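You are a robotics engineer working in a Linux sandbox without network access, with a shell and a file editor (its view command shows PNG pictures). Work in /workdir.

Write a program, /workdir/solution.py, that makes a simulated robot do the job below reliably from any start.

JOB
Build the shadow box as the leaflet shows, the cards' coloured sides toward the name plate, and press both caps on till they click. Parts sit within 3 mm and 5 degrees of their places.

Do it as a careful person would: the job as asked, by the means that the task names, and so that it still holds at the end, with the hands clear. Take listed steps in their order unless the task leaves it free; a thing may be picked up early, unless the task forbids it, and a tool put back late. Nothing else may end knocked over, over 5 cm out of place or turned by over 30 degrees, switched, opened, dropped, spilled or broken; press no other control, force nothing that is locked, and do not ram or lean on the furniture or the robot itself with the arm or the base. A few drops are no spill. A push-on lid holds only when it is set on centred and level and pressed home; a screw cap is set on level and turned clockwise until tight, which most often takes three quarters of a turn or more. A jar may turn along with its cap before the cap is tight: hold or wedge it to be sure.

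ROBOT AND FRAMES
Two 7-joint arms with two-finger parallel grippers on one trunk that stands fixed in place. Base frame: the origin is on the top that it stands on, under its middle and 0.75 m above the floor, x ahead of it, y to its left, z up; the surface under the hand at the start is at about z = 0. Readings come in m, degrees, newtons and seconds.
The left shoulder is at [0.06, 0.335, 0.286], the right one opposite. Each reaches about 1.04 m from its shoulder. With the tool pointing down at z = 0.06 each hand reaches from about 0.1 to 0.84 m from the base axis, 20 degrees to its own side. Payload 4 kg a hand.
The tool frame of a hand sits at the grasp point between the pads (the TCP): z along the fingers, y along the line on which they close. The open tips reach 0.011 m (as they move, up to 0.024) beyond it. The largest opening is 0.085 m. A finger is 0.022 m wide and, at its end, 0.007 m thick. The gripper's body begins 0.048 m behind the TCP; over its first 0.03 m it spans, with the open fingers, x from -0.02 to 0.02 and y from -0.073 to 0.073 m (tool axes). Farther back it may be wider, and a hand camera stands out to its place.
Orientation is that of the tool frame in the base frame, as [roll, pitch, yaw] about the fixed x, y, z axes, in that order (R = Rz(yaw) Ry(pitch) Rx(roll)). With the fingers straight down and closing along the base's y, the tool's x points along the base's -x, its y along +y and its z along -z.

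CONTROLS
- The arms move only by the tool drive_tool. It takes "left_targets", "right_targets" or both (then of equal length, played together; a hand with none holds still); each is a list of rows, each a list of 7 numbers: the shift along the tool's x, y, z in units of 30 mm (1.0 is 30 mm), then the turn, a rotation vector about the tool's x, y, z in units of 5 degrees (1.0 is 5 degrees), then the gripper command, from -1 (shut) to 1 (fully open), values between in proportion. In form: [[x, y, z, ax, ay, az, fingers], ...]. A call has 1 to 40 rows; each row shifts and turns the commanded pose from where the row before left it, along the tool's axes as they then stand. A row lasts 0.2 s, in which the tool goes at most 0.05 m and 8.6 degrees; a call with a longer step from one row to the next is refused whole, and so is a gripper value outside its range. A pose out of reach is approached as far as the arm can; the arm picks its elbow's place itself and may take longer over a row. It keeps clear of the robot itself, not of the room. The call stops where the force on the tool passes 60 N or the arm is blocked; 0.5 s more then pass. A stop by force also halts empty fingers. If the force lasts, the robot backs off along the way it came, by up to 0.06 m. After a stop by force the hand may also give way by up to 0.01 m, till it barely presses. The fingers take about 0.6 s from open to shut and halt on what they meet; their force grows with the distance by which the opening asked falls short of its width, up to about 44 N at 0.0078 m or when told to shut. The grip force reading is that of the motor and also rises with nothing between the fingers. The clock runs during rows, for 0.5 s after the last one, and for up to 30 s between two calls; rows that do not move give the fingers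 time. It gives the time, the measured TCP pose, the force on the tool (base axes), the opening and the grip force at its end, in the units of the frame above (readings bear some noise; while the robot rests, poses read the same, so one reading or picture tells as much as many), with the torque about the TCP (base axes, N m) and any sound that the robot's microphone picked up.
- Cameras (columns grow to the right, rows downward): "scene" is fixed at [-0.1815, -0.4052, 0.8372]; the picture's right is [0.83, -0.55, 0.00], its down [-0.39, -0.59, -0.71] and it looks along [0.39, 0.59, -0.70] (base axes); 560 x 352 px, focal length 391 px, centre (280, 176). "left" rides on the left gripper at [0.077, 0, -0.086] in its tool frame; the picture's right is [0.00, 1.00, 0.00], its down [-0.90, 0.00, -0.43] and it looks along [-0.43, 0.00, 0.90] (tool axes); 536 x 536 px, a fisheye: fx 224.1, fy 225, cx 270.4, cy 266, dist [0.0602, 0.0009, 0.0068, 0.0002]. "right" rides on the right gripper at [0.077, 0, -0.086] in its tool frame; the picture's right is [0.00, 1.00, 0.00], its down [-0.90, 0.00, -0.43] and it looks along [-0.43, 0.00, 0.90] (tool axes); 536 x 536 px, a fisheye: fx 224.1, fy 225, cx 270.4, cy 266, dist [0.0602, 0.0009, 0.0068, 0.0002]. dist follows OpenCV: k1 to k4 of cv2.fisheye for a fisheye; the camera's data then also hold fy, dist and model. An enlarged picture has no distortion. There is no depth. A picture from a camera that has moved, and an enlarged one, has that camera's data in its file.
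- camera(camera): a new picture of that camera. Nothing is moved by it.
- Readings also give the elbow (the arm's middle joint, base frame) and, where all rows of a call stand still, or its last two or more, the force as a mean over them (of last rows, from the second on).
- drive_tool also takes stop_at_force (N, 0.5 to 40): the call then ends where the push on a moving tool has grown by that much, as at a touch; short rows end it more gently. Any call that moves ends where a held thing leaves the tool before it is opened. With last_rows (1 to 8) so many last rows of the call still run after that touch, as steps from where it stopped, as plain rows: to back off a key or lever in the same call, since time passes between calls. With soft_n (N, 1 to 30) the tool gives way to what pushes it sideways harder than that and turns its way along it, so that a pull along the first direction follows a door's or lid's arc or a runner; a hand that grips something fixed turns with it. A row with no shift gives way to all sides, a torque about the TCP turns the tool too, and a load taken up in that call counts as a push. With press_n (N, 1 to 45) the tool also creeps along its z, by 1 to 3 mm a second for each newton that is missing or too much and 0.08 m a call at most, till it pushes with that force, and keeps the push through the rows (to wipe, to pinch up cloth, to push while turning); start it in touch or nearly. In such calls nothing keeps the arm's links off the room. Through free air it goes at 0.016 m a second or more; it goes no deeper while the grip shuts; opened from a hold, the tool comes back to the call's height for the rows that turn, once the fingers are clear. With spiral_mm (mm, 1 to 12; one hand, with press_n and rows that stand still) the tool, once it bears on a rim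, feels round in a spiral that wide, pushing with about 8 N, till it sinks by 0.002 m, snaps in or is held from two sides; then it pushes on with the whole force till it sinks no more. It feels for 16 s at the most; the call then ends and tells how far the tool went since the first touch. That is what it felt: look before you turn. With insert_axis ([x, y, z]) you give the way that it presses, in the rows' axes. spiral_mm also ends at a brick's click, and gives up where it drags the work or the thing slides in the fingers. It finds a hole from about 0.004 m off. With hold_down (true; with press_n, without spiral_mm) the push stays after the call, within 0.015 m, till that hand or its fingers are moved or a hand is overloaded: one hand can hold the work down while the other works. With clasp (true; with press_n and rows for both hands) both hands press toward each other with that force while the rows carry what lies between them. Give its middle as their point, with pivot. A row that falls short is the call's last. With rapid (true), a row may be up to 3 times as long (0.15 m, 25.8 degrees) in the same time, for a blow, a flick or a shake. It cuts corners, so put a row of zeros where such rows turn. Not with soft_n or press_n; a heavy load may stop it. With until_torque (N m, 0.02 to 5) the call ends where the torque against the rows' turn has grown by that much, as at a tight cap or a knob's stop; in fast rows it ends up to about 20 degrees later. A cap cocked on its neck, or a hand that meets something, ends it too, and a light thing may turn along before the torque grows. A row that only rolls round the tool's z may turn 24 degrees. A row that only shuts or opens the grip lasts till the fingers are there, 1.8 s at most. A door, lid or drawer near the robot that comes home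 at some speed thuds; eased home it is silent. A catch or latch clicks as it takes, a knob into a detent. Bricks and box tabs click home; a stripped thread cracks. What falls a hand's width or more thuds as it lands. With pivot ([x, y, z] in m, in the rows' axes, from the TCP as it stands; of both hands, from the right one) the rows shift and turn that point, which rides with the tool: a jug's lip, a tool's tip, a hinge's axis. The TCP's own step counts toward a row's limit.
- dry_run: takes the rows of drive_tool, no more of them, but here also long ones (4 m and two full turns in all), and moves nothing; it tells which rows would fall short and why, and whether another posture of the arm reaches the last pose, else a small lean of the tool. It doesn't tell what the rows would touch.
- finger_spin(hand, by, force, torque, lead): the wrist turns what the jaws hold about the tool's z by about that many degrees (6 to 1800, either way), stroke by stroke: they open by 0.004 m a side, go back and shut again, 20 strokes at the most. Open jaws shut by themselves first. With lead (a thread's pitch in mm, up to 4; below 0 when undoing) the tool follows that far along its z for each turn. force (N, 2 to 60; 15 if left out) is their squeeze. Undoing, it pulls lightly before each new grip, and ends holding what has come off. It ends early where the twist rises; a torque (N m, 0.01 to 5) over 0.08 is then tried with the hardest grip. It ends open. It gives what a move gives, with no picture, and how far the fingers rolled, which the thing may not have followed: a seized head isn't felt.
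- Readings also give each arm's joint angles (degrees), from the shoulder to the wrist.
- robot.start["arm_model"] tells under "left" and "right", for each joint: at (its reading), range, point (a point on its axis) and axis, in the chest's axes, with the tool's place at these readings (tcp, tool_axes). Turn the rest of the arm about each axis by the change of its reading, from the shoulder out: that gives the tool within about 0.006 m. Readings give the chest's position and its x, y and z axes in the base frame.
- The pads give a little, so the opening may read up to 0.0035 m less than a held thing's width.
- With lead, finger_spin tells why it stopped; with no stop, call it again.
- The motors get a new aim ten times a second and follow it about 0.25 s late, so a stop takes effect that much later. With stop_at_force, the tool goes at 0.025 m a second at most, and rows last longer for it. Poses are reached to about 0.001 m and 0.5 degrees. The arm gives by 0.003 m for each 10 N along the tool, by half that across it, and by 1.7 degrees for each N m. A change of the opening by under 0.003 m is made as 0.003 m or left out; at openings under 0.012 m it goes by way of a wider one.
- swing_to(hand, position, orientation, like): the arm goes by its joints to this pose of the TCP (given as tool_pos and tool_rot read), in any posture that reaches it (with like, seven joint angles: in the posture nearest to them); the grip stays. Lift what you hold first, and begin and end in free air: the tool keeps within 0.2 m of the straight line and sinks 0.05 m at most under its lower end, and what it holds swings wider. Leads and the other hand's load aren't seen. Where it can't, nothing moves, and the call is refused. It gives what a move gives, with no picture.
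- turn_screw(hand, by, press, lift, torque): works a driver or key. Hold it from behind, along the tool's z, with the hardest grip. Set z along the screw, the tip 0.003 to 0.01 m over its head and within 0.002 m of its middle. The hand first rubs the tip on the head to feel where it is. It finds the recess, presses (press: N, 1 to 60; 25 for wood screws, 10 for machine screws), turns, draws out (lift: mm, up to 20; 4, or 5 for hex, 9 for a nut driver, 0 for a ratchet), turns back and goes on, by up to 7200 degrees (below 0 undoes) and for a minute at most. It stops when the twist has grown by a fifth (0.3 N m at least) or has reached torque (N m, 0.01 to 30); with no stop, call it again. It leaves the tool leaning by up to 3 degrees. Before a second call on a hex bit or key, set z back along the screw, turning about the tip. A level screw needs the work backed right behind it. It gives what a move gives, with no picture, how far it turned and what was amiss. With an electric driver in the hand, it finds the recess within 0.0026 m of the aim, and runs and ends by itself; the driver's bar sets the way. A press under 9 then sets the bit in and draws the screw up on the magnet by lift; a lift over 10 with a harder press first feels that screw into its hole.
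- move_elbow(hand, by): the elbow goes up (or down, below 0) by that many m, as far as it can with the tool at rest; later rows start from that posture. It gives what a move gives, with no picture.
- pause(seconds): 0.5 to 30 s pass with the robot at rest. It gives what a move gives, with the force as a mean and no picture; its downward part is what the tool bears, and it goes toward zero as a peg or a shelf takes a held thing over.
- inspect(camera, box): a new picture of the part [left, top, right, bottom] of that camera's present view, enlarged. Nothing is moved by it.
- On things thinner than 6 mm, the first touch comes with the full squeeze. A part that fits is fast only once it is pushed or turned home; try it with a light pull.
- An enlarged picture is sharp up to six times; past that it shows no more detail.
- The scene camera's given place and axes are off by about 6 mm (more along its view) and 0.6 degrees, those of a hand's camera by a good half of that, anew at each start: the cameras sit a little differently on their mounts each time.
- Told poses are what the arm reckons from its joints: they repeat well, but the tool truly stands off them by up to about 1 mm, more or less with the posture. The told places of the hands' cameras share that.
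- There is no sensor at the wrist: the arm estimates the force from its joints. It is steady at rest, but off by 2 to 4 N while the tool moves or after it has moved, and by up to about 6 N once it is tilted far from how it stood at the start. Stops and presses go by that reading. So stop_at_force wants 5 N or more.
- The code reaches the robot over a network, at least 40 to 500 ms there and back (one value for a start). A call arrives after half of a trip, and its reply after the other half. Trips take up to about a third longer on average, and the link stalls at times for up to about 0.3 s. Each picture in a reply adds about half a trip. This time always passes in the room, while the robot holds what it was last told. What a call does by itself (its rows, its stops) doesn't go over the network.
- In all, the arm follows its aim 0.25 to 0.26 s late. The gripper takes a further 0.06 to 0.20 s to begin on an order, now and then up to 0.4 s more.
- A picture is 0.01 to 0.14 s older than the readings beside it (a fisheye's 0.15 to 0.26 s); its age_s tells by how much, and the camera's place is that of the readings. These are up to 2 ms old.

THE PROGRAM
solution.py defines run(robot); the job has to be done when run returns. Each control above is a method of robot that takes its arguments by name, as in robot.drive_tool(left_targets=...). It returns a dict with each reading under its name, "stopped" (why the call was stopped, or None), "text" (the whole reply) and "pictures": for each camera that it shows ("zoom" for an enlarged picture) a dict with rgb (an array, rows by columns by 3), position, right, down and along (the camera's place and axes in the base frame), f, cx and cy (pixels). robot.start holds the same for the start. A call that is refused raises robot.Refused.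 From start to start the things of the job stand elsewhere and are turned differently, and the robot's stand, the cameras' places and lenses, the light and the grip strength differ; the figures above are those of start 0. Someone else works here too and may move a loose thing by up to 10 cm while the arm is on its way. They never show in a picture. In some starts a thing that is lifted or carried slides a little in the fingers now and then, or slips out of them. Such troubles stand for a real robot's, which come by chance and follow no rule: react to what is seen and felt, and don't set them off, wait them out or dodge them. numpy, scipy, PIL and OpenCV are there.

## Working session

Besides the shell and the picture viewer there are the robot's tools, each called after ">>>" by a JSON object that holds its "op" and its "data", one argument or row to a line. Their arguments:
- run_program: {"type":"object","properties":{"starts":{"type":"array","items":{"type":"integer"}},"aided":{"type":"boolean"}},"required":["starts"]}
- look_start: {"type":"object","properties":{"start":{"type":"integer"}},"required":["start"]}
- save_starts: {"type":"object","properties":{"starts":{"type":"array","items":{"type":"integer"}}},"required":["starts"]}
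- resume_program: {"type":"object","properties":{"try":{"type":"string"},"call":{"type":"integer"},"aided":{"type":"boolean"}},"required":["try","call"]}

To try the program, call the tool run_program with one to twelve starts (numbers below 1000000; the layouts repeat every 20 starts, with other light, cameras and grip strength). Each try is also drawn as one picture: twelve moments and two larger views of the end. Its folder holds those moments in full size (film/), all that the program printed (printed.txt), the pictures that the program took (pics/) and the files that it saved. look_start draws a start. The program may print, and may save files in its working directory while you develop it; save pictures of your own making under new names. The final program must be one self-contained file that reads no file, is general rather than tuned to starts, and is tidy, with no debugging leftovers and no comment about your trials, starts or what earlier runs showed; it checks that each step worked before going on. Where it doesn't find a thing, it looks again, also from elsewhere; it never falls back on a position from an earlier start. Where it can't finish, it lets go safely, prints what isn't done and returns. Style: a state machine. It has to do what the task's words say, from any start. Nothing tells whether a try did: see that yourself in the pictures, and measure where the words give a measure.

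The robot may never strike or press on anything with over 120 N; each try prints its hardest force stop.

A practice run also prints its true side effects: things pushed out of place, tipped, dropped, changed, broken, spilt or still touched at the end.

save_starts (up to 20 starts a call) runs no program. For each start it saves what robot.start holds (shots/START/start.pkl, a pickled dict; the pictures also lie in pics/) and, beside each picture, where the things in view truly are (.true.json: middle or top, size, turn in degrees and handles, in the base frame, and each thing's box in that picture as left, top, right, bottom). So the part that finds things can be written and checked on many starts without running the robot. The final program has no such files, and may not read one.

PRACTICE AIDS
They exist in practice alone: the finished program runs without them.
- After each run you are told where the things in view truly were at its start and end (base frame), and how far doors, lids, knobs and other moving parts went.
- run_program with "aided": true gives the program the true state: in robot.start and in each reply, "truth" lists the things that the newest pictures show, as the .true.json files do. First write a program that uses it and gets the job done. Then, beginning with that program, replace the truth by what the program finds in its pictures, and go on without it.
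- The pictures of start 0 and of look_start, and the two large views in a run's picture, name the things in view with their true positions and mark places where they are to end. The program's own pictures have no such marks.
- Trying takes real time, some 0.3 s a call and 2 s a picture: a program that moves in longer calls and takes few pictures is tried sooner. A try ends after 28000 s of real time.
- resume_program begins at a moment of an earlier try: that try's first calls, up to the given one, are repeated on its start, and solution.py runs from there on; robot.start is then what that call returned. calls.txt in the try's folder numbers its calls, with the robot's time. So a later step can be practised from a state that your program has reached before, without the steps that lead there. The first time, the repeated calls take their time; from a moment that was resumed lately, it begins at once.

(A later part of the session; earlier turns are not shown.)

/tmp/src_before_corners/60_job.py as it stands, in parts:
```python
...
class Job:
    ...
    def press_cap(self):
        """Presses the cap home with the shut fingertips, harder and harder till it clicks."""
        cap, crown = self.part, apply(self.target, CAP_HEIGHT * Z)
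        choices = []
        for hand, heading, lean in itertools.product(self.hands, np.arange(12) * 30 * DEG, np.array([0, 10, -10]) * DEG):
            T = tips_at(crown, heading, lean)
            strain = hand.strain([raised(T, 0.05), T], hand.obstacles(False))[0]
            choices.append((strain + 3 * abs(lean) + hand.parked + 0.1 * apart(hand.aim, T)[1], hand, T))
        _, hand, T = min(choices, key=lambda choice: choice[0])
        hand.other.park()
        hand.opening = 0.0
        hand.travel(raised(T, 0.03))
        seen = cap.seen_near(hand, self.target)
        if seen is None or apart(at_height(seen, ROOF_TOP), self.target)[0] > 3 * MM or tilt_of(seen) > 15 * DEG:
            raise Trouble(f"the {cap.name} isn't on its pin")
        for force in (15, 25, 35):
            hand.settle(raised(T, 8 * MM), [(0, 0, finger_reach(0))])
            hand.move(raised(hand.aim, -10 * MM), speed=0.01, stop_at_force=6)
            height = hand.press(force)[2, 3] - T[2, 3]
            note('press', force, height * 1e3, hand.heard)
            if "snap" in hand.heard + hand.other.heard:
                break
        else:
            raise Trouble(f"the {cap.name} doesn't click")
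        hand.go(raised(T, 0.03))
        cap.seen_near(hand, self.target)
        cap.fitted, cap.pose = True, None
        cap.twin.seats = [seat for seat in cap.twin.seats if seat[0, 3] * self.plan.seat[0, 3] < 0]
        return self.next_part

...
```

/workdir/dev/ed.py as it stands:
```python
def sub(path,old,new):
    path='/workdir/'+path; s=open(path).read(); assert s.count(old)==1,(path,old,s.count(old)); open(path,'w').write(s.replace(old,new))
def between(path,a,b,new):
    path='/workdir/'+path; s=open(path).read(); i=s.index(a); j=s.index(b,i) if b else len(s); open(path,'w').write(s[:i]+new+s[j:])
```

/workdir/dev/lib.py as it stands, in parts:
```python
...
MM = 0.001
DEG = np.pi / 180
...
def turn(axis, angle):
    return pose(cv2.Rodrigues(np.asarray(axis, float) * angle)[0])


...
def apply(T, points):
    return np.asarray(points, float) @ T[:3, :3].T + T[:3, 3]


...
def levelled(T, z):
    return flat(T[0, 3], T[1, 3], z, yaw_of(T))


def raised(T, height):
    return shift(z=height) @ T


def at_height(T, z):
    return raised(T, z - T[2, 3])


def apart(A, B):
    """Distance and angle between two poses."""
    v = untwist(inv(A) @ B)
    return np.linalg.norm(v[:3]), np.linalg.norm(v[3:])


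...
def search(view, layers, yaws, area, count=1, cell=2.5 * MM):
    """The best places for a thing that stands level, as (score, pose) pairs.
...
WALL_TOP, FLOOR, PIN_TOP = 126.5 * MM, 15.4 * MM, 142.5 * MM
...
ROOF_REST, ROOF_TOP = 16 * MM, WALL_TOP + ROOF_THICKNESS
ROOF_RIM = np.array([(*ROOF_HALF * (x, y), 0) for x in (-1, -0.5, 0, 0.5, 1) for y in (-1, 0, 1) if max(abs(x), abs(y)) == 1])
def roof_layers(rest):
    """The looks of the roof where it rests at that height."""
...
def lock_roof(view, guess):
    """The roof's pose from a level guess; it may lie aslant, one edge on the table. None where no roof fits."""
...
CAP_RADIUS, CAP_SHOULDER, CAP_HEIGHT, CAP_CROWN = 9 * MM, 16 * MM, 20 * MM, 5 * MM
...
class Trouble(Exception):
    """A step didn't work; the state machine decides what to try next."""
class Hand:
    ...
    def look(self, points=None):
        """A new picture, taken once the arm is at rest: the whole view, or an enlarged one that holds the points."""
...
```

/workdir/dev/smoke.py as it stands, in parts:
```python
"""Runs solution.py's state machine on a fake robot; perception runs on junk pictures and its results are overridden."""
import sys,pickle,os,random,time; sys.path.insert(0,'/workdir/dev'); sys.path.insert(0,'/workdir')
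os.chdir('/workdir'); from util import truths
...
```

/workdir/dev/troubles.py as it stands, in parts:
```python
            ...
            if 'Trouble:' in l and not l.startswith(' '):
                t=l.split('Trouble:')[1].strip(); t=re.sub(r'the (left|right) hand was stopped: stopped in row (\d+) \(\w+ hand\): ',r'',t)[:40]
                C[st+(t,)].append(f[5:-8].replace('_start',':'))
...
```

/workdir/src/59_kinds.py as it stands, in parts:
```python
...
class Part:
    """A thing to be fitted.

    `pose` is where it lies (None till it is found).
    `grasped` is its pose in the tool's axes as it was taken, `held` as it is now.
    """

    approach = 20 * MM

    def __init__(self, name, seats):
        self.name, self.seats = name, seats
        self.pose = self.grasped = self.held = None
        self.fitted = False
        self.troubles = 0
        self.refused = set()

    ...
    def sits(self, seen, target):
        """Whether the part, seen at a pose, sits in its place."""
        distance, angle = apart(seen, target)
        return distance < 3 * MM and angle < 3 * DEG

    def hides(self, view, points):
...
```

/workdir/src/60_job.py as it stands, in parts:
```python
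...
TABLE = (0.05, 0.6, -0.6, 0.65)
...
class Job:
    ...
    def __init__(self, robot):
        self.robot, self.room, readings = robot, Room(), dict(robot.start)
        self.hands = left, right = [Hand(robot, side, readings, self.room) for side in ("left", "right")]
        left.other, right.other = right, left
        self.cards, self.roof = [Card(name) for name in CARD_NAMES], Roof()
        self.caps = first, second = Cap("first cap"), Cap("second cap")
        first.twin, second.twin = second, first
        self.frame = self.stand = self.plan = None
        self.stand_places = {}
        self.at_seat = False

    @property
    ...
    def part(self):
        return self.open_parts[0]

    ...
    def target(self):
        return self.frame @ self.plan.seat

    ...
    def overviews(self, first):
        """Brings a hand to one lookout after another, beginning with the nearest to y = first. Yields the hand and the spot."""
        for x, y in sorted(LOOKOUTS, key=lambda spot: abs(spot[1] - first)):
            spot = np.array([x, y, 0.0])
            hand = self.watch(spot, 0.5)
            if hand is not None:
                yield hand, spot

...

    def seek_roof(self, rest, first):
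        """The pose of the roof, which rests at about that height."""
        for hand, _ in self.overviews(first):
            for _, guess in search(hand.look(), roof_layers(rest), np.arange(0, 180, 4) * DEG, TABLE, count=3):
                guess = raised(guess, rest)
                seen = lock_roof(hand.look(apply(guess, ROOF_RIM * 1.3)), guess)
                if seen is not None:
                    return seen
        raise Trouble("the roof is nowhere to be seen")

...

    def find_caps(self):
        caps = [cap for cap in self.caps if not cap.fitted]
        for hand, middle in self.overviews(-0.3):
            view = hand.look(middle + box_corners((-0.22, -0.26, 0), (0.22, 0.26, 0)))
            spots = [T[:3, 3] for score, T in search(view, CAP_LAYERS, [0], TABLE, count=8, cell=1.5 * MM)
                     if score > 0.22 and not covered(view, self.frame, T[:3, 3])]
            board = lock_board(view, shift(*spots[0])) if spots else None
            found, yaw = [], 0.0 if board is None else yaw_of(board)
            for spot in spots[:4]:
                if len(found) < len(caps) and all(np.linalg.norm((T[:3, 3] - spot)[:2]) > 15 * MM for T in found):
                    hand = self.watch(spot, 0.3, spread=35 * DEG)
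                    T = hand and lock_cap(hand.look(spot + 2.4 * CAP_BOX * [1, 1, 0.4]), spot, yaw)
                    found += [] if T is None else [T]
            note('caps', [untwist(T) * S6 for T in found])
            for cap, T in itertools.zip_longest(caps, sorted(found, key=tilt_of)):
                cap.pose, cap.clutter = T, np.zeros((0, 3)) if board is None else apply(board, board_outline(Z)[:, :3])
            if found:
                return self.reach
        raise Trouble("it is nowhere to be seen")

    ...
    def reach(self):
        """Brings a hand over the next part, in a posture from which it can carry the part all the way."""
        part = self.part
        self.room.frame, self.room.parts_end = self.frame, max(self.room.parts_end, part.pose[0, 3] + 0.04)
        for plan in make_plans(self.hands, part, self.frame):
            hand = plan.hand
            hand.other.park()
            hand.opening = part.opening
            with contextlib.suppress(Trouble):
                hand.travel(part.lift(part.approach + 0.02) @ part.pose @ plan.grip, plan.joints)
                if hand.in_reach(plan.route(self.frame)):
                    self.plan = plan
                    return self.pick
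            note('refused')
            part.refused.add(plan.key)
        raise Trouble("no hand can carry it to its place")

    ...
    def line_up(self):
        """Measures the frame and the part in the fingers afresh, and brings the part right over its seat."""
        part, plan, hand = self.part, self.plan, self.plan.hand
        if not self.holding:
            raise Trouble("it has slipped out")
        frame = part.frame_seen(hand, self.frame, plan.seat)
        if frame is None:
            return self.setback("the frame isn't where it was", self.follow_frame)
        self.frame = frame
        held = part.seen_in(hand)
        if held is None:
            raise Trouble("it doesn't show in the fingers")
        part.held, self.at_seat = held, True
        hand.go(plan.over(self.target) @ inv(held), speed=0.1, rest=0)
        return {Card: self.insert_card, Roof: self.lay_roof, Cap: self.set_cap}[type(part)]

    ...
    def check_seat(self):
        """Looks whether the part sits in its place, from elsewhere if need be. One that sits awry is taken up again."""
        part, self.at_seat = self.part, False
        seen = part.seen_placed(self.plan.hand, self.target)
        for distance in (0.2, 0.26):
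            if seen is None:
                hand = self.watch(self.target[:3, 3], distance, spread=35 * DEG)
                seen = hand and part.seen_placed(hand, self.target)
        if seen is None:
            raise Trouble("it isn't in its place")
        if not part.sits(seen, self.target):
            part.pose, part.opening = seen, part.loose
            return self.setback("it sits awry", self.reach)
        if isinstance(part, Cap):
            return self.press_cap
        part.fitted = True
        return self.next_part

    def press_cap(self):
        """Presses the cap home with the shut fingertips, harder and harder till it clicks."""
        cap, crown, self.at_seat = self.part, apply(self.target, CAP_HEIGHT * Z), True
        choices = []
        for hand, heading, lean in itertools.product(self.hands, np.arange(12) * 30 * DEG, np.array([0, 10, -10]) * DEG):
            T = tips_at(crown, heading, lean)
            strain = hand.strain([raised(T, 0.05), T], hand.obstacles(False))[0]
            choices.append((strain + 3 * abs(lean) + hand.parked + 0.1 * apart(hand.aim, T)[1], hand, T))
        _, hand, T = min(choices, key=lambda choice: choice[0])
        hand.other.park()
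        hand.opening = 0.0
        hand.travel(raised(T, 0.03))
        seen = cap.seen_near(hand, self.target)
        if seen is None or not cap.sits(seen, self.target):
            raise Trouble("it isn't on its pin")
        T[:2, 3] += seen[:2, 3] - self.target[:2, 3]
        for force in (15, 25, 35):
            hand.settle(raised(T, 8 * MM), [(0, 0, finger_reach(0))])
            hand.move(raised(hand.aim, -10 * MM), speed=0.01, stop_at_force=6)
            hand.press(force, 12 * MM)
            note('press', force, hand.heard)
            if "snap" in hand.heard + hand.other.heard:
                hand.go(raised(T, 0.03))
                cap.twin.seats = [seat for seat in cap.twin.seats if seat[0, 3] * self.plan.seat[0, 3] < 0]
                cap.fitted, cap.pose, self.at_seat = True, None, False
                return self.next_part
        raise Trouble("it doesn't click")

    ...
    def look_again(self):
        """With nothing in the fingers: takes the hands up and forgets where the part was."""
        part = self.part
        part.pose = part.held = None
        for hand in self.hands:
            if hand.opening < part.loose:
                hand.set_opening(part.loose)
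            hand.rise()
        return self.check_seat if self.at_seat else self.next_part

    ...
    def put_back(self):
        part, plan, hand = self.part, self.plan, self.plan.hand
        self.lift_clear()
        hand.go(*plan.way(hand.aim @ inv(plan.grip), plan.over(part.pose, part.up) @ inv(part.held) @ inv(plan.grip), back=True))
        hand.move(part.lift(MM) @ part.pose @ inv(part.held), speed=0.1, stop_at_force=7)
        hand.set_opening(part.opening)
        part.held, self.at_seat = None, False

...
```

View /tmp/m.png

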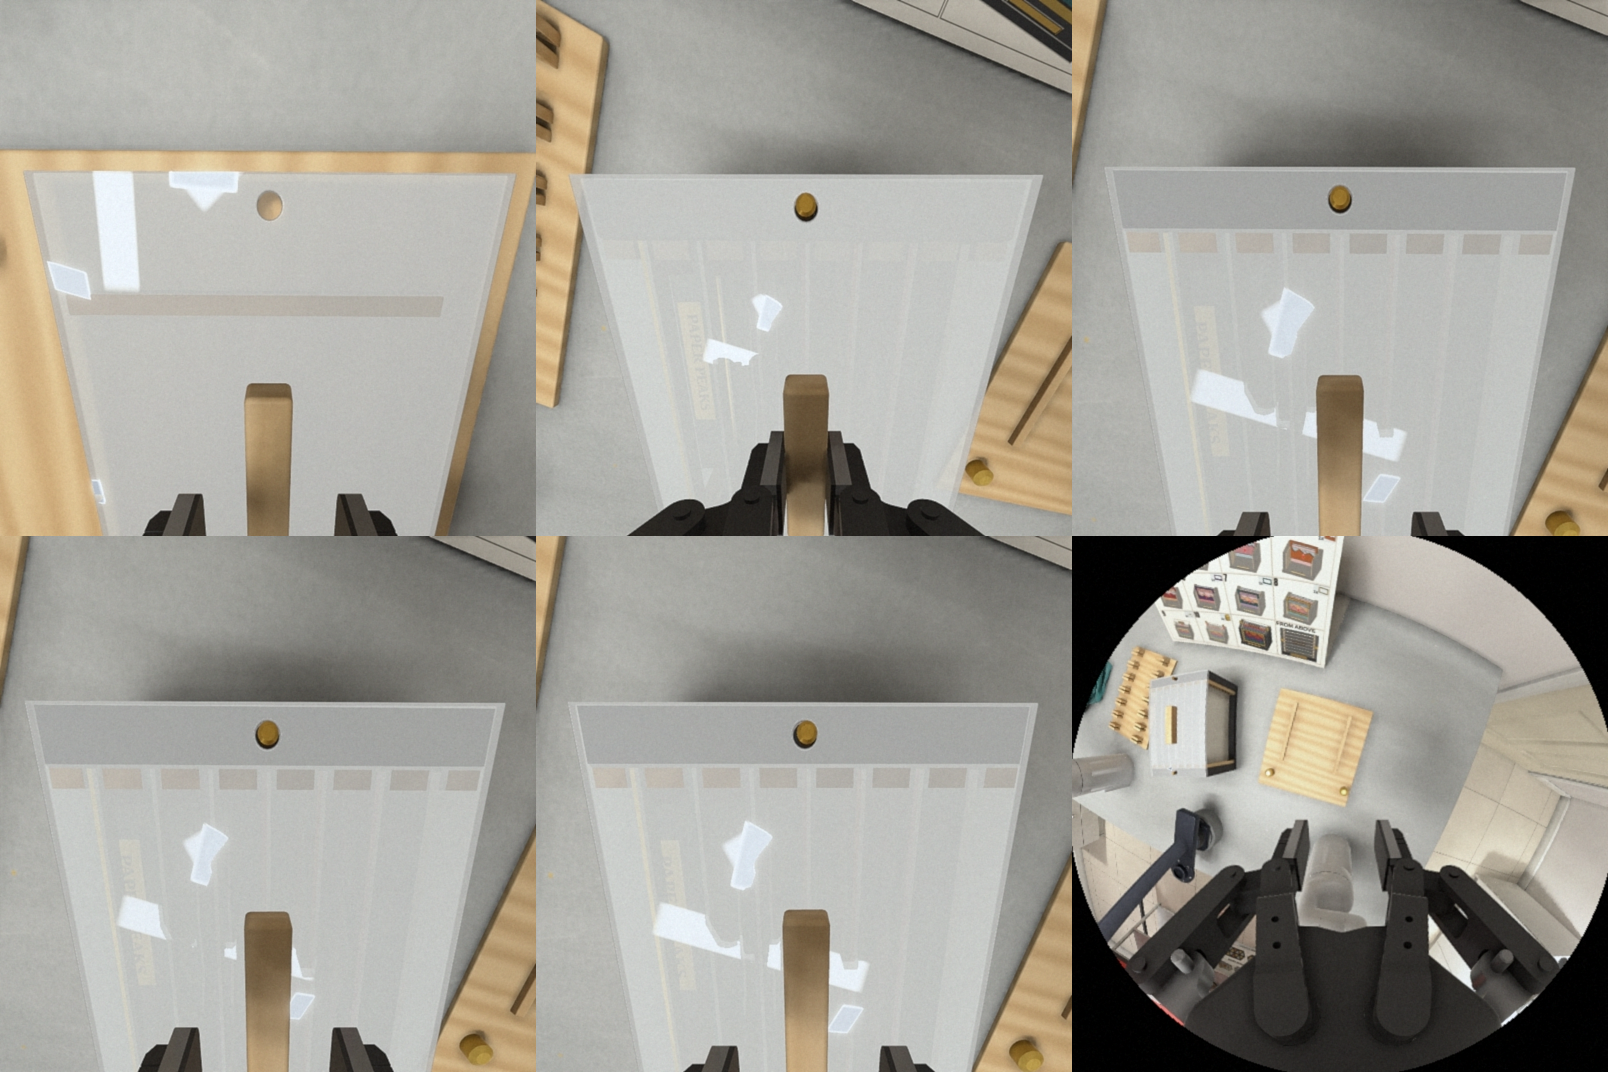

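```bash
cd /workdir; for d in runs/02[0-8]_*; do [ -f $d/log.txt ] && awk -v d=$d '/^check_seat roof/{f=1} f&&/^roof \[/{print d, $0; f=0}' $d/log.txt; done | awk '{print}' | cut -c6-100 | sort -k6 | column -c 200 | head -60
```

```text
bash: column: command not found
```

```bash
cd /workdir; python - <<'E'
import re,glob,numpy as np
np.set_printoptions(suppress=True,precision=2,linewidth=160)
rows={}
for f in sorted(glob.glob('runs/02[3-8]_*/log.txt')):
    st=None
    for l in open(f):
        m=re.match(r'^([a-z_]+) (roof|first cap|second cap|\w+ card) [\d.]+$',l.strip())
        if m: st=(m.group(1),m.group(2).split()[-1]); continue
        m=re.match(r'^(roof|cap|pin|frame|card seen|card held) \[([^\]]*)\] (\[[^\]]*\]|[\d.]+)',l)
        if m and st:
            v=np.array(m.group(2).split(),float); sh=m.group(3)
            sh=float(sh) if sh[0]!='[' else sh.count('True')
            rows.setdefault(st+(m.group(1),),[]).append((f[5:-8],np.r_[v,sh]))
for k,r in sorted(rows.items()):
    A=np.array([x for _,x in r]); print(k,len(A)); print('   min',A.min(0)); print('   max',A.max(0)); print('   p5 ',np.percentile(A,5,0)); print('   p95',np.percentile(A,95,0))
E
```

```text
('check_seat', 'cap', 'cap') 73
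   min [-0.6  -0.87  0.6  -0.14 -0.39  0.    0.74]
   max [0.67 1.11 2.08 0.29 0.35 0.   1.  ]
   p5  [-0.44 -0.39  0.89 -0.11 -0.17 -0.    0.84]
   p95 [0.33 0.52 1.55 0.18 0.14 0.   1.  ]
('check_seat', 'card', 'card seen') 302
   min [-0.02 -1.   -0.25  0.   -0.01 -0.59  1.  ]
   max [0.02 1.55 4.26 0.   0.01 0.7  1.  ]
   p5  [-0.01 -0.51  0.01  0.    0.   -0.22  1.  ]
   p95 [-0.    0.9   1.25  0.    0.    0.25  1.  ]
('check_seat', 'roof', 'roof') 40
   min [-0.71 -0.87 -3.51 -1.41 -0.33 -0.38  0.77]
   max [ 0.8   0.84 -0.32  0.31  0.25  0.41  0.99]
   p5  [-0.63 -0.71 -3.19 -1.33 -0.2  -0.31  0.79]
   p95 [ 0.65  0.63 -0.49  0.11  0.21  0.25  0.99]
('insert_card', 'card', 'card held') 305
   min [ -0.19  -0.7   -0.43  -0.37 -10.4   -0.81   0.44]
   max [0.08 0.69 0.53 0.35 6.71 0.46 1.  ]
   p5  [-0.01 -0.2  -0.02 -0.12 -0.45 -0.13  0.85]
   p95 [0.01 0.18 0.03 0.2  0.32 0.14 1.  ]
('lay_roof', 'roof', 'roof') 40
   min [-0.24 -0.35 -0.44 -0.15 -0.21 -0.09  0.9 ]
   max [0.26 0.3  0.69 0.14 0.15 0.09 0.99]
   p5  [-0.13 -0.21 -0.13 -0.13 -0.15 -0.05  0.91]
   p95 [0.16 0.09 0.4  0.02 0.13 0.07 0.98]
('line_up', 'cap', 'cap') 73
   min [-1.03 -1.08 -1.42 -1.5  -0.79 -0.    0.76]
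   max [ 0.67  0.92  0.92  0.82  1.69 -0.    1.  ]
   p5  [-0.65 -0.53 -0.77 -0.61 -0.48 -0.    0.87]
   p95 [0.46 0.52 0.34 0.45 0.4  0.   0.98]
('line_up', 'cap', 'pin') 74
   min [-1.67 -1.73  0.    0.    0.    0.    0.64]
   max [1.38 0.8  0.   0.   0.   0.   1.  ]
   p5  [-0.58 -0.93  0.    0.    0.    0.    0.77]
   p95 [0.65 0.6  0.   0.   0.   0.   0.98]
('line_up', 'card', 'card held') 317
   min [ -0.92  -0.71 -22.91  -0.21 -12.97  -0.55   0.47]
   max [ 0.28  0.52  3.79  2.22 11.93  0.66  1.  ]
   p5  [-0.07 -0.33 -1.32 -0.12 -1.67 -0.24  0.87]
   p95 [0.06 0.28 1.92 0.13 2.16 0.29 1.  ]
('line_up', 'card', 'frame') 317
   min [-1.87 -1.18  0.    0.    0.   -0.64  0.77]
   max [2.   1.97 0.   0.   0.   0.79 0.99]
   p5  [-0.59 -0.49  0.    0.    0.   -0.18  0.86]
   p95 [0.5  0.66 0.   0.   0.   0.27 0.98]
('line_up', 'roof', 'frame') 41
   min [-0.81 -0.68  0.    0.    0.   -0.44  0.95]
   max [1.2  1.32 0.   0.   0.   0.84 1.  ]
   p5  [-0.54 -0.46  0.    0.    0.   -0.34  0.97]
   p95 [0.82 0.88 0.   0.   0.   0.35 1.  ]
('line_up', 'roof', 'roof') 41
   min [ -0.97  -0.77 -11.85  -0.21  -0.36  -0.32   0.86]
   max [0.68 1.16 1.42 0.7  0.25 0.49 0.98]
   p5  [-0.43 -0.59 -6.26 -0.09 -0.25 -0.2   0.89]
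   p95 [0.4  0.73 0.64 0.51 0.14 0.26 0.98]
('pick', 'cap', 'cap') 96
   min [-4.1  -1.91 -8.   -1.51 -1.15 -0.    0.  ]
   max [ 1.39  2.01  0.69  3.24  2.75 -0.    1.  ]
   p5  [-1.23 -1.23 -1.41 -1.44 -0.54  0.    0.  ]
   p95 [1.12 1.08 0.15 0.41 0.24 0.   1.  ]
('pick', 'card', 'card seen') 329
   min [-2.05 -1.53 -0.28  0.   -0.7  -0.57  1.  ]
   max [2.06 2.91 1.53 0.   0.57 1.11 2.  ]
   p5  [-1.2  -1.01 -0.1   0.   -0.12 -0.19  2.  ]
   p95 [1.01 0.64 0.4  0.   0.17 0.28 2.  ]
('pick', 'roof', 'roof') 42
   min [-1.87 -1.38 -0.15 -1.42 -2.31 -0.5   0.76]
   max [2.9  1.46 3.97 0.64 1.25 0.6  1.  ]
   p5  [-0.87 -1.15  0.11 -1.17 -1.14 -0.22  0.79]
   p95 [1.71 1.09 3.08 0.54 0.91 0.27 1.  ]
('press_cap', 'cap', 'cap') 73
   min [-0.93 -1.68 -1.17 -0.27 -0.35  0.    0.71]
   max [0.96 0.52 1.94 0.62 0.55 0.   1.  ]
   p5  [-0.52 -0.51 -0.27 -0.11 -0.26  0.    0.78]
   p95 [0.46 0.38 1.6  0.49 0.31 0.   1.  ]
```

```bash
cd /workdir; grep -l "sits awry" runs/02[0-8]_*/printed.txt | while read f; do echo $f $(grep "sits awry" $f | tr '\n' ';'); done; python - <<'E'
import re,glob,numpy as np
np.set_printoptions(suppress=True,precision=2,linewidth=160)
for f in sorted(glob.glob('runs/02[0-8]_*/log.txt')):
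    st=None; view=None
    for l in open(f):
        m=re.match(r'^([a-z_]+) (roof|first cap|second cap|\w+ card) [\d.]+$',l.strip())
        if m: st=(m.group(1),m.group(2)); continue
        if l.startswith('   view'): view=l.split()[1]
        m=re.match(r'^(roof|cap|card seen) \[([^\]]*)\] (\[[^\]]*\]|[\d.]+)',l)
        if m and st and st[0]=='check_seat':
            v=np.array(m.group(2).split(),float)
            if np.linalg.norm(v[:3])>2.3: print(f[5:-8],st,view,v,m.group(3))
E
cat src/42_cards.py
```

```text
runs/024_start2/printed.txt red card: it sits awry;red card: it sits awry;
runs/024_start3/printed.txt red card: it sits awry;
runs/025_start111/printed.txt roof: it sits awry;
runs/028_start171/printed.txt roof: it sits awry;roof: it sits awry;
021_start63 ('check_seat', 'pink card') 66 [ 0.05 -0.4   2.96  0.   -0.    0.05] [ True]
023_start88 ('check_seat', 'second cap') 74 [ 0.35  1.11  2.08  0.13  0.25 -0.  ] 0.8235294117647058
024_start2 ('check_seat', 'red card') 39 [-0.01  0.59  3.5   0.    0.01 -0.22] [ True]
024_start2 ('check_seat', 'red card') 44 [ 0.02  0.92  4.26 -0.   -0.01 -0.22] [ True]
024_start3 ('check_seat', 'red card') 41 [-0.02 -0.74  4.15  0.    0.01 -0.05] [ True]
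025_start111 ('check_seat', 'roof') 70 [ 0.8   0.04 -3.18 -1.41 -0.02  0.03] 0.7840909090909091
028_start171 ('check_seat', 'roof') 67 [ 0.56 -0.43 -3.51 -1.37 -0.03  0.13] 0.7657142857142857
028_start171 ('check_seat', 'roof') 72 [ 0.7   0.22 -3.45 -1.33 -0.11 -0.03] 0.7942857142857143


# ------------------------------------------------------------------ the cards
# A card's axes: x along its top edge, y toward its white back, the origin in the middle of the top edge.

CARD_HALF, CARD_HEIGHT, CARD_THICKNESS = 80 * MM, 110 * MM, 3 * MM
BACK = CARD_THICKNESS / 2
CARD_CORNERS = np.array([(x, 0, z) for x in (-CARD_HALF, CARD_HALF) for z in (-CARD_HEIGHT, 0)])
STAND_PITCH, STAND_FLOOR, CLAMP_TOP = 36 * MM, 8 * MM, 30 * MM
STAND_TOP = STAND_FLOOR + CARD_HEIGHT
STAND_BOX = box_corners((-0.115, -0.14, 0), (0.115, 0.14, 0))
# The leaflet's order, from the back slot to the name plate: each colour's hue and its least and greatest saturation.
CARD_COLOURS = {"blue": (207, 0.18, 0.6), "pink": (346, 0.12, 0.36), "orange": (24, 0.48, 0.9), "red": (358, 0.38, 0.85),
                "purple": (278, 0.27, 0.8), "teal": (179, 0.14, 0.9), "gold": (48, 0.16, 0.8)}
CARD_NAMES = list(CARD_COLOURS)


def white_from(name):
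    """Where the white layer begins: the sky is printed on white card, the others are of two layers."""
    return -BACK if name == "blue" else 0.0


def stand_layers(places):
    """The looks of the stand, with cards at the given distances from its middle."""
    return [(STAND_TOP, "line", 0.7, [(-0.078, 0.078, y - 0.002, y + 0.002) for y in places]),
            (STAND_FLOOR, "vivid", 0.3, [(-0.088, 0.088, -0.123, 0.123)])]


def white_ridge(view, T, xs, ys):
    """How much whiter than its two sides the picture is, on a grid in the x-y plane of T; masked where it is hidden."""
    points = apply(T, np.dstack([*np.meshgrid(xs, ys, indexing="ij"), np.zeros((len(xs), len(ys)))]))
    whiteness = view.image[..., 3]
    middle, left, right = (view.sample(view.project(points + side * MM * T[:3, 1]), whiteness) for side in (0, -2.2, 2.2))
    return np.ma.array(np.clip(middle - np.maximum(left, right), -10, 60), mask=~view.shows(points))


def white_lines(view, T, sideways, slant, count):
    """The plainest white lines in the x-y plane of T that run within `slant` of its x axis, as poses along them."""
    step = 0.25 * MM
    xs, angles = np.arange(-70, 71, 2) * MM, np.arange(-slant, slant, 0.2 * DEG)
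    width = sideways + xs[-1] * np.tan(slant)
    ys = np.arange(-width, width, step)
    ridge = ndimage.uniform_filter1d(white_ridge(view, T, xs, ys).filled(0), 5, axis=1)
    shifts = np.round(np.outer(np.tan(angles), xs) / step).astype(int)
    strength = np.array([np.mean([np.roll(row, -n) for row, n in zip(ridge, moves)], 0) for moves in shifts])
    strength[:, np.abs(ys) > sideways] = -np.inf
    lines = []
    for _ in range(count):
        angle, place = np.unravel_index(strength.argmax(), strength.shape)
        lines.append(T @ shift(y=ys[place]) @ turn(Z, angles[angle]))
        strength[np.ix_(np.abs(angles - angles[angle]) < 10 * DEG, np.abs(ys - ys[place]) < 4 * MM)] = -np.inf
    return lines


def fit_top_edge(view, guess, front):
    """Moves a card sideways till the white layer of its top edge fits. Gives the pose and the share that fits."""
    outline = np.vstack([edge((-CARD_HALF, y, 0), (CARD_HALF, y, 0), side * Y, LESS_WHITE, 3 * MM, 6 * MM)
                         for y, side in ((front, -1), (BACK, 1))])
    return fit_outline(view, lambda _: outline, [guess], [0, MM, 0, 0, 0, DEG], (1, 1, 1))


def colour_miss(colour, hue, least, most):
    """How unlike a hue within a range of saturations a colour is; about 1 for a fair match."""
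    red, green, blue = colour / colour.max()
    tint = complex(red - (green + blue) / 2, 0.866 * (green - blue)) * np.exp(-1j * hue * DEG)
    tint *= np.ptp([red, green, blue]) / max(abs(tint), 1e-6)
    return min(abs(tint - np.clip(tint.real, least, most)) / (0.02 + 0.1 * abs(tint)), 5.0)


def back_miss(colour):
    """The same for a card's white back, which may look warm in the light from the stand, but never cool."""
    red, _, blue = colour = colour / colour.max()
    return np.clip(max((np.ptp(colour) - 0.24) / 0.06, (blue - red - 0.06) / 0.05), 0, 5)


def card_miss(view, T, name):
    """How unlike the named card, with its coloured side toward -y, the card at T looks. 0 to 1 is a fair match."""
    def colour(y, z):
        points = apply(T, [(x, y, z) for x in np.linspace(-0.07, 0.07, 40)])
        seen = view.shows(points)
        return np.median(view.colours(points[seen] if seen.any() else points), 0) + 1

    eye, white = apply(inv(T), view.eye), colour(BACK / 2, 0)
    layer = colour(-0.55 * BACK, 0) / white
    if white_from(name) == 0:
        # A white back in the shade has nearly the hue of gold, but it is darker.
        layer = colour_miss(layer, *CARD_COLOURS[name]) + (name == "gold") * ramp(layer.max(), 0.85, 0.6)
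    else:
        layer = min(5.0, np.abs(np.log(layer)).max() / 0.05)
    face = colour(np.copysign(BACK, eye[1]), -6 * MM) / white
    face = colour_miss(face, *CARD_COLOURS[name]) if eye[1] < 0 else back_miss(face)
    weight = ramp(abs(eye[1]) / eye[2], 0.1, 0.25)
    return (layer + weight * face) / (1 + weight)


def read_card(views, guess, sideways):
    """Traces the top edge near a guess in the first view.

    Gives for each of the leaflet's cards how unlike it that card looks, and its pose if it is that one.
    """
    line = white_lines(views[0], guess, sideways, 3 * DEG, 1)[0]
    fits = {front: [fit_top_edge(views[0], line @ shift(y=y), front) for y in (-BACK / 2, 0)] for front in (0.0, -BACK)}

    def reading(name, T, share):
        miss = np.average([card_miss(view, T, name) for view in views], weights=[view.focal[0] for view in views])
        return miss + 4 * ramp(share, 0.7, 0.2), T

    return {name: min((reading(name, *fit) for fit in fits[white_from(name)]), key=lambda pair: pair[0]) for name in CARD_NAMES}


# Cards on the stand, seen from two sides

def top_edge(views, first, second):
    """The top edge of a card that shows as the first line in one view and as the second in the other, or None."""
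    normal = np.cross(first[:3, 0], first[:3, 3] - views[0].eye)
    rays = apply(second, np.outer((-CARD_HALF, CARD_HALF), X)) - views[1].eye
    ends = views[1].eye + rays * ((views[0].eye - views[1].eye) @ normal / (rays @ normal))[:, None]
    if not np.all((ends[:, 2] > STAND_TOP - 0.02) & (ends[:, 2] < STAND_TOP + 0.045)):
        return None
    along, xs = unit(ends[1] - ends[0]), np.arange(-135, 135, 0.5) * MM
    across = unit(np.cross(Z, along))
    line = pose(np.column_stack([along, across, np.cross(along, across)]), ends.mean(0))
    white = np.ma.array([white_ridge(view, line, xs, np.array([-0.4, 0, 0.4]) * MM).max(1) > 20 for view in views])
    votes = (white - 0.5).filled(0).sum(0)
    middle = xs[ndimage.uniform_filter1d(votes, np.sum(np.abs(xs) < CARD_HALF), mode="constant").argmax()]
    return line @ shift(x=middle) if white[:, np.abs(xs - middle) < CARD_HALF].mean(1).filled(0).min() > 0.6 else None


def standing_cards(views, stand):
    """The poses of the cards whose top edges show in both views, whichever way they face."""
    lines = [enumerate(white_lines(view, stand, 0.165, 40 * DEG, 14), 14 * i) for i, view in enumerate(views)]
    edges = [({i, j}, top_edge(views, first, second)) for (i, first), (j, second) in itertools.product(*lines)]
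    cards, explained = [], set()
    for pair, T in sorted((entry for entry in edges if entry[1] is not None), key=lambda entry: off_stand(entry[1])):
        if not pair & explained:
            in_slot = off_stand(T) < 7 * MM
            explained |= pair if in_slot else set()
            cards.append(levelled(T, STAND_TOP) if in_slot else leaning(views, T))
    return [T for T in cards if T is not None]


def off_stand(T):
    """How far a card's top edge is from the height that it has in a slot of the stand."""
    return np.abs(apply(T, CARD_CORNERS[1::2])[:, 2] - STAND_TOP).max()


def leaning(views, T):
    """The pose of a card that doesn't stand in its slot, or None if no card can have that top edge.

    It is turned about that edge till it rests on the table, the stand or a clamp, and its ends show where they should.
    """
    ends = np.vstack([edge((x, 0, -0.005), (x, 0, -0.075), unit(x * X), ANY_STEP) for x in (-CARD_HALF, CARD_HALF)])

    def floating(T):
        return np.abs(apply(T, CARD_CORNERS)[:, 2].min() - np.array([0, STAND_FLOOR, CLAMP_TOP])).min() / (3 * MM)

    def evidence(T):
        return np.mean([find_edges(view, T, ends, 1.2 * MM, 5)[-1] for view in views]) - 0.3 * floating(T) ** 2

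    poses = [T @ turn(X, angle) for angle in np.arange(-45, 46) * DEG]
    return max((T for T in poses if floating(T) < 1), key=evidence, default=None)


# A card seen edge-on from beyond one end, as the hand that takes it sees it

# How a card may slip in the fingers: mm down, mm along, degrees of swing, degrees of roll, and how unlikely that is.
SLIPS = [(0, 0, 0, 0, 0.0)] + [(down, 0, 0, 0, 0.06) for down in (6, 12, 20)] + [
    (down, side * along, side * swing, side * roll, doubt) for side in (-1, 1) for down, along, swing, roll, doubt in (
        (3, 0, 8, 0, 0.06), (10, 0, 8, 0, 0.06), (3, 0, 16, 0, 0.06),
        (0, 3, 0, 0, 0.1), (0, 6, 0, 0, 0.1), (8, 0, 0, 2, 0.28), (19, 0, 0, 2, 0.28))]


def corners_from(eye):
    """A card's bottom and top corners at the end that is nearer to the eye, and the top corner at its far end."""
    end = np.copysign(CARD_HALF, eye[0])
    return np.array([(end, 0, -CARD_HEIGHT), (end, 0, 0), (-end, 0, 0)])


def sight_angles(eye, points):
    return np.arctan2(points[..., 0] - eye[0], eye[2] - points[..., 2])


def corner_marks(view, T, corner):
    """The sight angles near a corner's at which the look of the card's edge changes sharply, each with what it is worth."""
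    eye = apply(inv(T), view.eye)
    distance, expected = np.linalg.norm(corner - eye), sight_angles(eye, corner)
    angles = expected + np.arange(-0.03, 0.03, 0.5 * distance / view.focal[0]) / distance
    rays = np.column_stack([np.sin(angles), 0 * angles, -np.cos(angles)])
    to_top = eye[2] / np.maximum(-rays[:, 2], 0.05)
    to_end = (abs(eye[0]) - CARD_HALF) / np.maximum(-np.sign(eye[0]) * rays[:, 0], 1e-3)
    depths = np.maximum(to_top, np.minimum(to_end, np.linalg.norm(corners_from(eye)[0] - eye)))
    places = eye * [1, 0, 1] + depths[:, None] * rays

    def steps(y):
        look = np.log(view.colours(apply(T, places[:, None] + np.linspace(y - 0.45, y + 0.45, 7)[:, None] * MM * Y)).mean(1) + 30)
        sharp, soft = (ndimage.gaussian_filter1d(look, width, axis=0, order=1) for width in (2.5, 9))
        return np.linalg.norm(sharp - soft, axis=1)

    strength = np.hypot(steps(-0.7), steps(0.7))
    peaks = (strength == ndimage.maximum_filter1d(strength, 25)) & view.shows(apply(T, places))
    noise = np.percentile(strength, 35) + 1e-4
    if corner[2] < 0 or (eye[0] - corner[0]) * corner[0] < 0:
        # Where the card ends, a step that runs on to both sides belongs to what lies behind it.
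        strength = strength - 1.4 * ndimage.maximum_filter1d(np.minimum(steps(-3.2), steps(3.2)), 9)
    worth = np.log(np.clip(strength / noise, 1, 25))
    rank = np.where(peaks, worth - np.abs(angles - expected) * distance / 0.015, -np.inf)
    return [(angles[i], worth[i]) for i in np.argsort(-rank)[:4] if peaks[i] and worth[i] > 1]


def fit_corners(view, guess, corners, slack, pivot=0 * X):
    """Moves a card within its plane till its corners lie on marks.

    slack is the expected slide along its x and z and the expected swing about the pivot.
    Gives the pose and which of the corners were found.
    """
    eye = apply(inv(guess), view.eye)
    scale, order = np.linalg.norm(corners - eye, axis=1) / (0.2 * MM), np.sign(eye[0])

    def moved(v):
        return shift(*pivot + (v[0] * slack[0], 0, v[1] * slack[1])) @ turn(Y, v[2] * slack[2]) @ shift(*-pivot)

    def misses(v, angles):
        return np.r_[v, ((sight_angles(eye, apply(moved(v), corners)) - angles) * scale)[np.isfinite(angles)]]

    fits = []
    for marks in itertools.product(*(corner_marks(view, guess, corner) + [(np.nan, 0.8)] for corner in corners)):
        angles, worth = np.transpose(marks)
        found = np.isfinite(angles)
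        if np.all(order * np.diff(angles[found]) < -0.3 * DEG):
            fit = least_squares(misses, np.zeros(3), args=(angles,))
            fits.append((fit.cost - worth.sum(), guess @ moved(fit.x), found))
    return min(fits, key=lambda fit: fit[0])[1:]


def fit_sides(view, guess, front):
    """Moves a card out of its plane till its two sides and the line between its layers fit. Gives the pose and the share."""
    def outline(eye):
        half, (bottom, near, far) = BACK + 0.05 * MM, corners_from(eye)
        sides = box_outline((-CARD_HALF, -half, -CARD_HEIGHT), (CARD_HALF, half, 0), eye, ANY_STEP, 2 * MM)
        sides[sides[:, 1] > 0, 9:] = DARKER
        layers = [edge(near, end, -Y, LESS_WHITE, 2.5 * MM) for end in (far, bottom) if front == 0]
        return np.vstack([sides[sides[:, 4] == 0]] + layers)

    return fit_outline(view, outline, [guess], [0, 0.5 * MM, 0, 0.7 * DEG, 0, 0.7 * DEG], (1, 0.6, 0.4))


def pads_on(tool, T):
    """The point of a held card about which it swings between the pads, in the card's axes."""
    way, tcp = (inv(T) @ tool)[:3, 2:].T
    return tcp - way * (tcp[2] + 7 * MM) / way[2]


def fit_held(view, guess, front, corners, slack, slips):
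    """Fits a held card by its sides and corners, starting from each of the slips; no card slides up.

    Gives the pose and how well it fits, up to 1.
    """
    pads, fits = pads_on(view.tool, guess), []
    for down, along, swing, roll, doubt in slips:
        slip = turn(X, roll * DEG) @ shift(along * MM, 0, -down * MM) @ turn(Y, swing * DEG)
        T, share = fit_sides(view, guess @ shift(*pads) @ slip @ shift(*-pads), front)
        for _ in range(2):
            T, found = fit_corners(view, T, corners, slack, pads_on(view.tool, T))
            T, share = fit_sides(view, T, front)
        rise = apply(inv(guess) @ T, pads)[2] - pads[2]
        fits.append((0.05 * found.sum() - 0.3 * ramp(rise, 2 * MM, 10 * MM) + share - doubt, T, share - doubt))
    return max(fits, key=lambda fit: fit[0])[1:]


def pinched(held):
    """The pose in the tool's axes that a card takes when the fingers shut on it."""
    normal = np.sign(held[1, 1]) * Y
    along = unit(held[:3, 0] * [1, 0, 1])
    return pose(np.column_stack([along, normal, np.cross(along, normal)]), held[:3, 3] * [1, 0, 1])
```

```bash
cd /workdir; cat > /tmp/e.py <<'E'
import sys; sys.path.insert(0,'/workdir/dev')
from ed import *
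K='src/59_kinds.py'; J='src/60_job.py'
sub(K,'''        """Whether the part, seen at a pose, sits in its place."""
        distance, angle = apart(seen, target)
        return distance < 3 * MM and angle < 3 * DEG
''','''        """Whether the part, seen at a pose, sits in its place. It can't sink below its seat, so only a rise counts."""
        distance, angle = apart(at_height(seen, max(seen[2, 3], target[2, 3])), target)
        return distance < 3 * MM and angle < 3 * DEG
''')
sub(K,'''    `grasped` is its pose in the tool's axes as it was taken, `held` as it is now.
''','''    `grasped` is its pose in the tool's axes as it was taken, `held` as it is now.
    `at_seat` tells that its seat is the first place to look for it.
''')
sub(K,"        self.fitted = False\n","        self.at_seat = self.fitted = False\n")
sub(J,"        self.stand_places = {}\n        self.at_seat = False\n","        self.stand_places = {}\n")
sub(J,"part.held, self.at_seat = held, True","part.held, part.at_seat = held, True")
sub(J,"        part, self.at_seat = self.part, False\n        seen =","        part = self.part\n        seen =")
sub(J,'''        if seen is None:
            raise Trouble("it isn't in its place")''','''        if seen is None:
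            part.at_seat = False
            raise Trouble("it isn't in its place")''')
sub(J,"cap, crown, self.at_seat = self.part, apply(self.target, CAP_HEIGHT * Z), True","cap, crown = self.part, apply(self.target, CAP_HEIGHT * Z)")
sub(J,"cap.fitted, cap.pose, self.at_seat = True, None, False","cap.fitted, cap.pose = True, None")
sub(J,"return self.check_seat if self.at_seat else","return self.check_seat if part.at_seat else")
sub(J,"part.held, self.at_seat = None, False","part.held, part.at_seat = None, apart(part.pose, self.target)[0] < 0.03")
between(J,"    def seek_roof","    def find_caps",'''    def seek_roof(self, *rests):
        """The pose of the roof, which rests at about one of these heights."""
        for rest in rests:
            for hand, _ in self.overviews(-0.3 if rest == ROOF_REST else self.frame[1, 3]):
                for _, guess in search(hand.look(), roof_layers(rest), np.arange(0, 180, 4) * DEG, TABLE, count=3):
                    guess = raised(guess, rest)
                    seen = lock_roof(hand.look(apply(guess, ROOF_RIM * 1.3)), guess)
                    if seen is not None:
                        return seen
        raise Trouble("the roof is nowhere to be seen")

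    def find_roof(self):
        """Finds the roof on its board or the table, or else where it has fallen on the frame."""
        self.roof.pose = self.seek_roof(ROOF_REST, (WALL_TOP + PIN_TOP) / 2)
        return self.reach

    def find_roofed_frame(self):
        seen = levelled(self.seek_roof(WALL_TOP), 0)
        self.frame = min((seen, seen @ turn(Z, np.pi)), key=lambda T: apart(T, self.frame)[1])
        return self.next_part

''')
E
cat dev/ed.py; python /tmp/e.py; grep -n "at_seat" src/*.py; sed -n '/def seek_roof/,/def find_caps/p' src/60_job.py; cat runs/0{19,20,21,23,25,26,27,28}_*/printed.txt | grep -v "^The shadow" | sed -E 's/^(\w+ card)/card/; s/^(first|second) cap/cap/; s/row [0-9]+/row N/; s/(left|right) hand/hand/g' | cut -c1-110 | sort | uniq -c | sort -rn
```

```text
def sub(path,old,new):
    path='/workdir/'+path; s=open(path).read(); assert s.count(old)==1,(path,old,s.count(old)); open(path,'w').write(s.replace(old,new))
def between(path,a,b,new):
    path='/workdir/'+path; s=open(path).read(); i=s.index(a); j=s.index(b,i) if b else len(s); open(path,'w').write(s[:i]+new+s[j:])
src/59_kinds.py:10:    `at_seat` tells that its seat is the first place to look for it.
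src/59_kinds.py:18:        self.at_seat = self.fitted = False
src/60_job.py:266:        part.held, part.at_seat = held, True
src/60_job.py:341:            part.at_seat = False
src/60_job.py:402:        return self.check_seat if part.at_seat else self.next_part
src/60_job.py:419:        part.held, part.at_seat = None, apart(part.pose, self.target)[0] < 0.03
    def seek_roof(self, *rests):
        """The pose of the roof, which rests at about one of these heights."""
        for rest in rests:
            for hand, _ in self.overviews(-0.3 if rest == ROOF_REST else self.frame[1, 3]):
                for _, guess in search(hand.look(), roof_layers(rest), np.arange(0, 180, 4) * DEG, TABLE, count=3):
                    guess = raised(guess, rest)
                    seen = lock_roof(hand.look(apply(guess, ROOF_RIM * 1.3)), guess)
                    if seen is not None:
                        return seen
        raise Trouble("the roof is nowhere to be seen")

    def find_roof(self):
        """Finds the roof on its board or the table, or else where it has fallen on the frame."""
        self.roof.pose = self.seek_roof(ROOF_REST, (WALL_TOP + PIN_TOP) / 2)
        return self.reach

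    def find_roofed_frame(self):
        seen = levelled(self.seek_roof(WALL_TOP), 0)
        self.frame = min((seen, seen @ turn(Z, np.pi)), key=lambda T: apart(T, self.frame)[1])
        return self.next_part

    def find_caps(self):
     27 card: it catches on the mouth of its slot
     19 card: the hand was stopped: stopped in row N (hand): the held thing left the tool; the commanded pose is now t
     13 cap: it isn't where it was
     11 card: it isn't on the stand
      9 card: it isn't where it was
      9 cap: the hand was stopped: fell short
      8 card: no hand can carry it to its place
      6 roof: the roof is nowhere to be seen
      4 cap: it lies a little off
      3 roof: it sits awry
      3 card: it doesn't show in the fingers
      2 roof: the hand was stopped: stopped in row N (hand): the held thing left the tool; the commanded pose is now t
      2 cap: the frame isn't where it was
      2 cap: something is in the fingers' way
      1 roof: the frame isn't where it was
      1 roof: it catches on a pin
      1 card: the frame isn't where it was
      1 card: the fingers missed it
      1 cap: the hand was stopped: stopped in row N (hand): the held thing left the tool; the commanded pose is now th
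      1 cap: the fingers missed it
      1 cap: it sits awry
      1 Not fitted: second cap
      1 Not fitted: roof, first cap, second cap
      1 Not fitted: red card, purple card, teal card, gold card, roof, first cap, second cap
      1 Not fitted: purple card, teal card, gold card, roof, first cap, second cap
      1 Not fitted: pink card, orange card, red card, purple card, teal card, gold card, roof, first cap, second cap
      1 Not fitted: orange card, red card, purple card, teal card, gold card, roof, first cap, second cap
      1 Not fitted: gold card, roof, first cap, second cap
```

```bash
cd /workdir; for r in 028_start163 028_start164 028_start166; do echo "=== $r"; grep -v '^  File\|^    state\|^    raise\|^Traceback\|\^\^\^\|^    hand\.\|^    self\|^$\|   view' runs/$r/log.txt | grep -B9 -A12 "catches on" | cut -c1-200; done
```

```text
=== 028_start163
gap 0.0027
carry purple card 407.3
line_up purple card 410.2
frame [-0.15  0.31  0.    0.    0.    0.23] 0.9871794871794872
card held [-0.01  0.04  0.4  -0.04 -1.34 -0.  ] 1.0 bottom [ 2.39 -0.05  1.65]
insert_card purple card 417.6
    drive left {'stop_at_force': 7} None F [-1.  -0.7  0.3] gap 0.0027 err [-0.63 -0.46  0.37  0.11 -0.28  0.06] 
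short -0.40831475555798413
card held [-0.08 -0.03  0.24 -0.16 -3.97  0.01] 0.6306818181818182 bottom [ 6.92 -0.31  4.1 ]
<run_path>.Trouble: it catches on the mouth of its slot
draw_back purple card 422.8
carry purple card 425.6
line_up purple card 427.4
frame [-0.17  0.01  0.    0.    0.   -0.05] 0.9510869565217391
card held [  0.12  -0.12 -10.3   -0.06  -0.96   0.1 ] 0.94 bottom [ 1.84 -0.14 -9.41]
insert_card purple card 434.7
    drive left {'stop_at_force': 7} None F [ 0.  -1.  -0.2] gap 0.0027 err [-0.22  0.08  0.41  0.08 -0.14  0.16] 
short 0.07227562256582887
card held [ -0.19  -0.02   0.53  -0.3  -10.4    0.08] 0.43859649122807015 bottom [17.55 -0.44 11.64]
<run_path>.Trouble: it catches on the mouth of its slot
draw_back purple card 439.8
carry purple card 442.5
line_up purple card 444.3
frame [0.14 0.05 0.   0.   0.   0.06] 0.9724137931034482
card held [-0.92  0.08  2.43 -0.05 -2.35 -0.03] 0.94 bottom [ 3.27 -0.04  4.66]
insert_card purple card 451.7
    drive left {'stop_at_force': 7} None F [ 0.4 -0.8  0.5] gap 0.0027 err [ 0.08  0.16  0.32  0.1  -0.35 -0.07] 
short -0.5468046297640722
card held [-0.01 -0.    0.03 -0.02 -0.5  -0.05] 0.8324022346368715 bottom [ 0.88 -0.07  0.48]
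    drive left {'stop_at_force': 7} None F [ 2.  -4.2  2.6] gap 0.0027 err [ 0.38  0.16 -1.1   0.2  -0.15  0.03] 
short 1.1522949493341477
let_go purple card 462.3
=== 028_start164
    drive left {'stop_at_force': 8} None F [-0.9 -0.2  0.2] gap 0.0219 err [ 0.25 -0.4  -0.04 -0.1   0.23 -0.02] 
gap 0.0027
carry purple card 364.8
line_up purple card 367.6
frame [ 0.48 -0.37  0.    0.    0.   -0.14] 0.9736842105263158
card held [-0.   -0.18 -0.07  0.06 -0.44 -0.01] 0.994413407821229 bottom [ 0.79 -0.07 -0.47]
insert_card purple card 373.5
    drive left {'stop_at_force': 7} stopped in row 5 (left hand): the force on the tool changed by as much as was asked; the c F [ 0.5  0.  -0.8] gap 0.0027 err [  0.16   0.12 -14.    -0.02  -0.05  -0
short 13.272671572185438
<run_path>.Trouble: it catches on the mouth of its slot
draw_back purple card 376.3
carry purple card 377.8
line_up purple card 379.2
frame [-0.11  0.01  0.    0.    0.    0.01] 0.9621212121212122
card held [-0.01 -0.15  0.27  0.1   3.62  0.1 ] 0.9943181818181818 bottom [-6.4  -0.06  3.74]
insert_card purple card 385.6
    drive left {'stop_at_force': 7} None F [ 0.6  1.5 -0.4] gap 0.0027 err [0.25 0.54 0.61 0.19 0.11 0.03] 
short -0.6464598310131214
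card held [ 0.   -0.03  0.01  0.02  0.09 -0.04] 0.9497206703910615 bottom [-0.15  0.04  0.08]
    drive left {'stop_at_force': 7} None F [2.5 2.2 1. ] gap 0.0027 err [ 0.26 -0.4   0.15  0.18  0.01 -0.17] 
short 0.3037050344744212
let_go purple card 397.6
=== 028_start166
    drive right {'stop_at_force': 8} None F [ 0.5  1.3 -1.3] gap 0.0224 err [ 0.13  0.46 -0.44  0.   -0.28 -0.25] 
gap 0.0027
carry pink card 209.3
line_up pink card 216.7
frame [ 1.2  -0.27  0.    0.    0.    0.09] 0.9735099337748344
card held [-0.05  0.23  0.94 -0.04  0.5  -0.18] 1.0 bottom [-0.94 -0.02  0.49]
insert_card pink card 223.2
    drive right {'stop_at_force': 7} stopped in row 4 (right hand): the force on the tool changed by as much as was asked; the  F [-0.7  0.7 -1.1] gap 0.0027 err [  1.17   0.03 -14.98  -0.41  -0.45  -
short 14.715488271152196
<run_path>.Trouble: it catches on the mouth of its slot
draw_back pink card 229.4
carry pink card 230.9
line_up pink card 232.4
frame [-0.01 -0.04  0.    0.    0.   -0.04] 0.9642857142857143
card held [-0.03  0.23  0.58 -0.04  1.99 -0.21] 1.0 bottom [-3.64 -0.03 -1.16]
insert_card pink card 239.1
    drive right {'stop_at_force': 7} None F [ 0.   0.1 -1.5] gap 0.0027 err [-0.25 -0.22 -0.14  0.39  0.48  0.26] 
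short 0.7656784466594929
card held [ 0.   -0.09  0.   -0.07 -0.03  0.22] 0.9886363636363636 bottom [ 0.05 -0.02  0.03]
    drive right {'stop_at_force': 7} None F [-0.4 -0.2 -0.9] gap 0.0027 err [-0.27 -0.64  0.1   0.39  0.38  0.26] 
short -0.0855167934998742
let_go pink card 251.5
```

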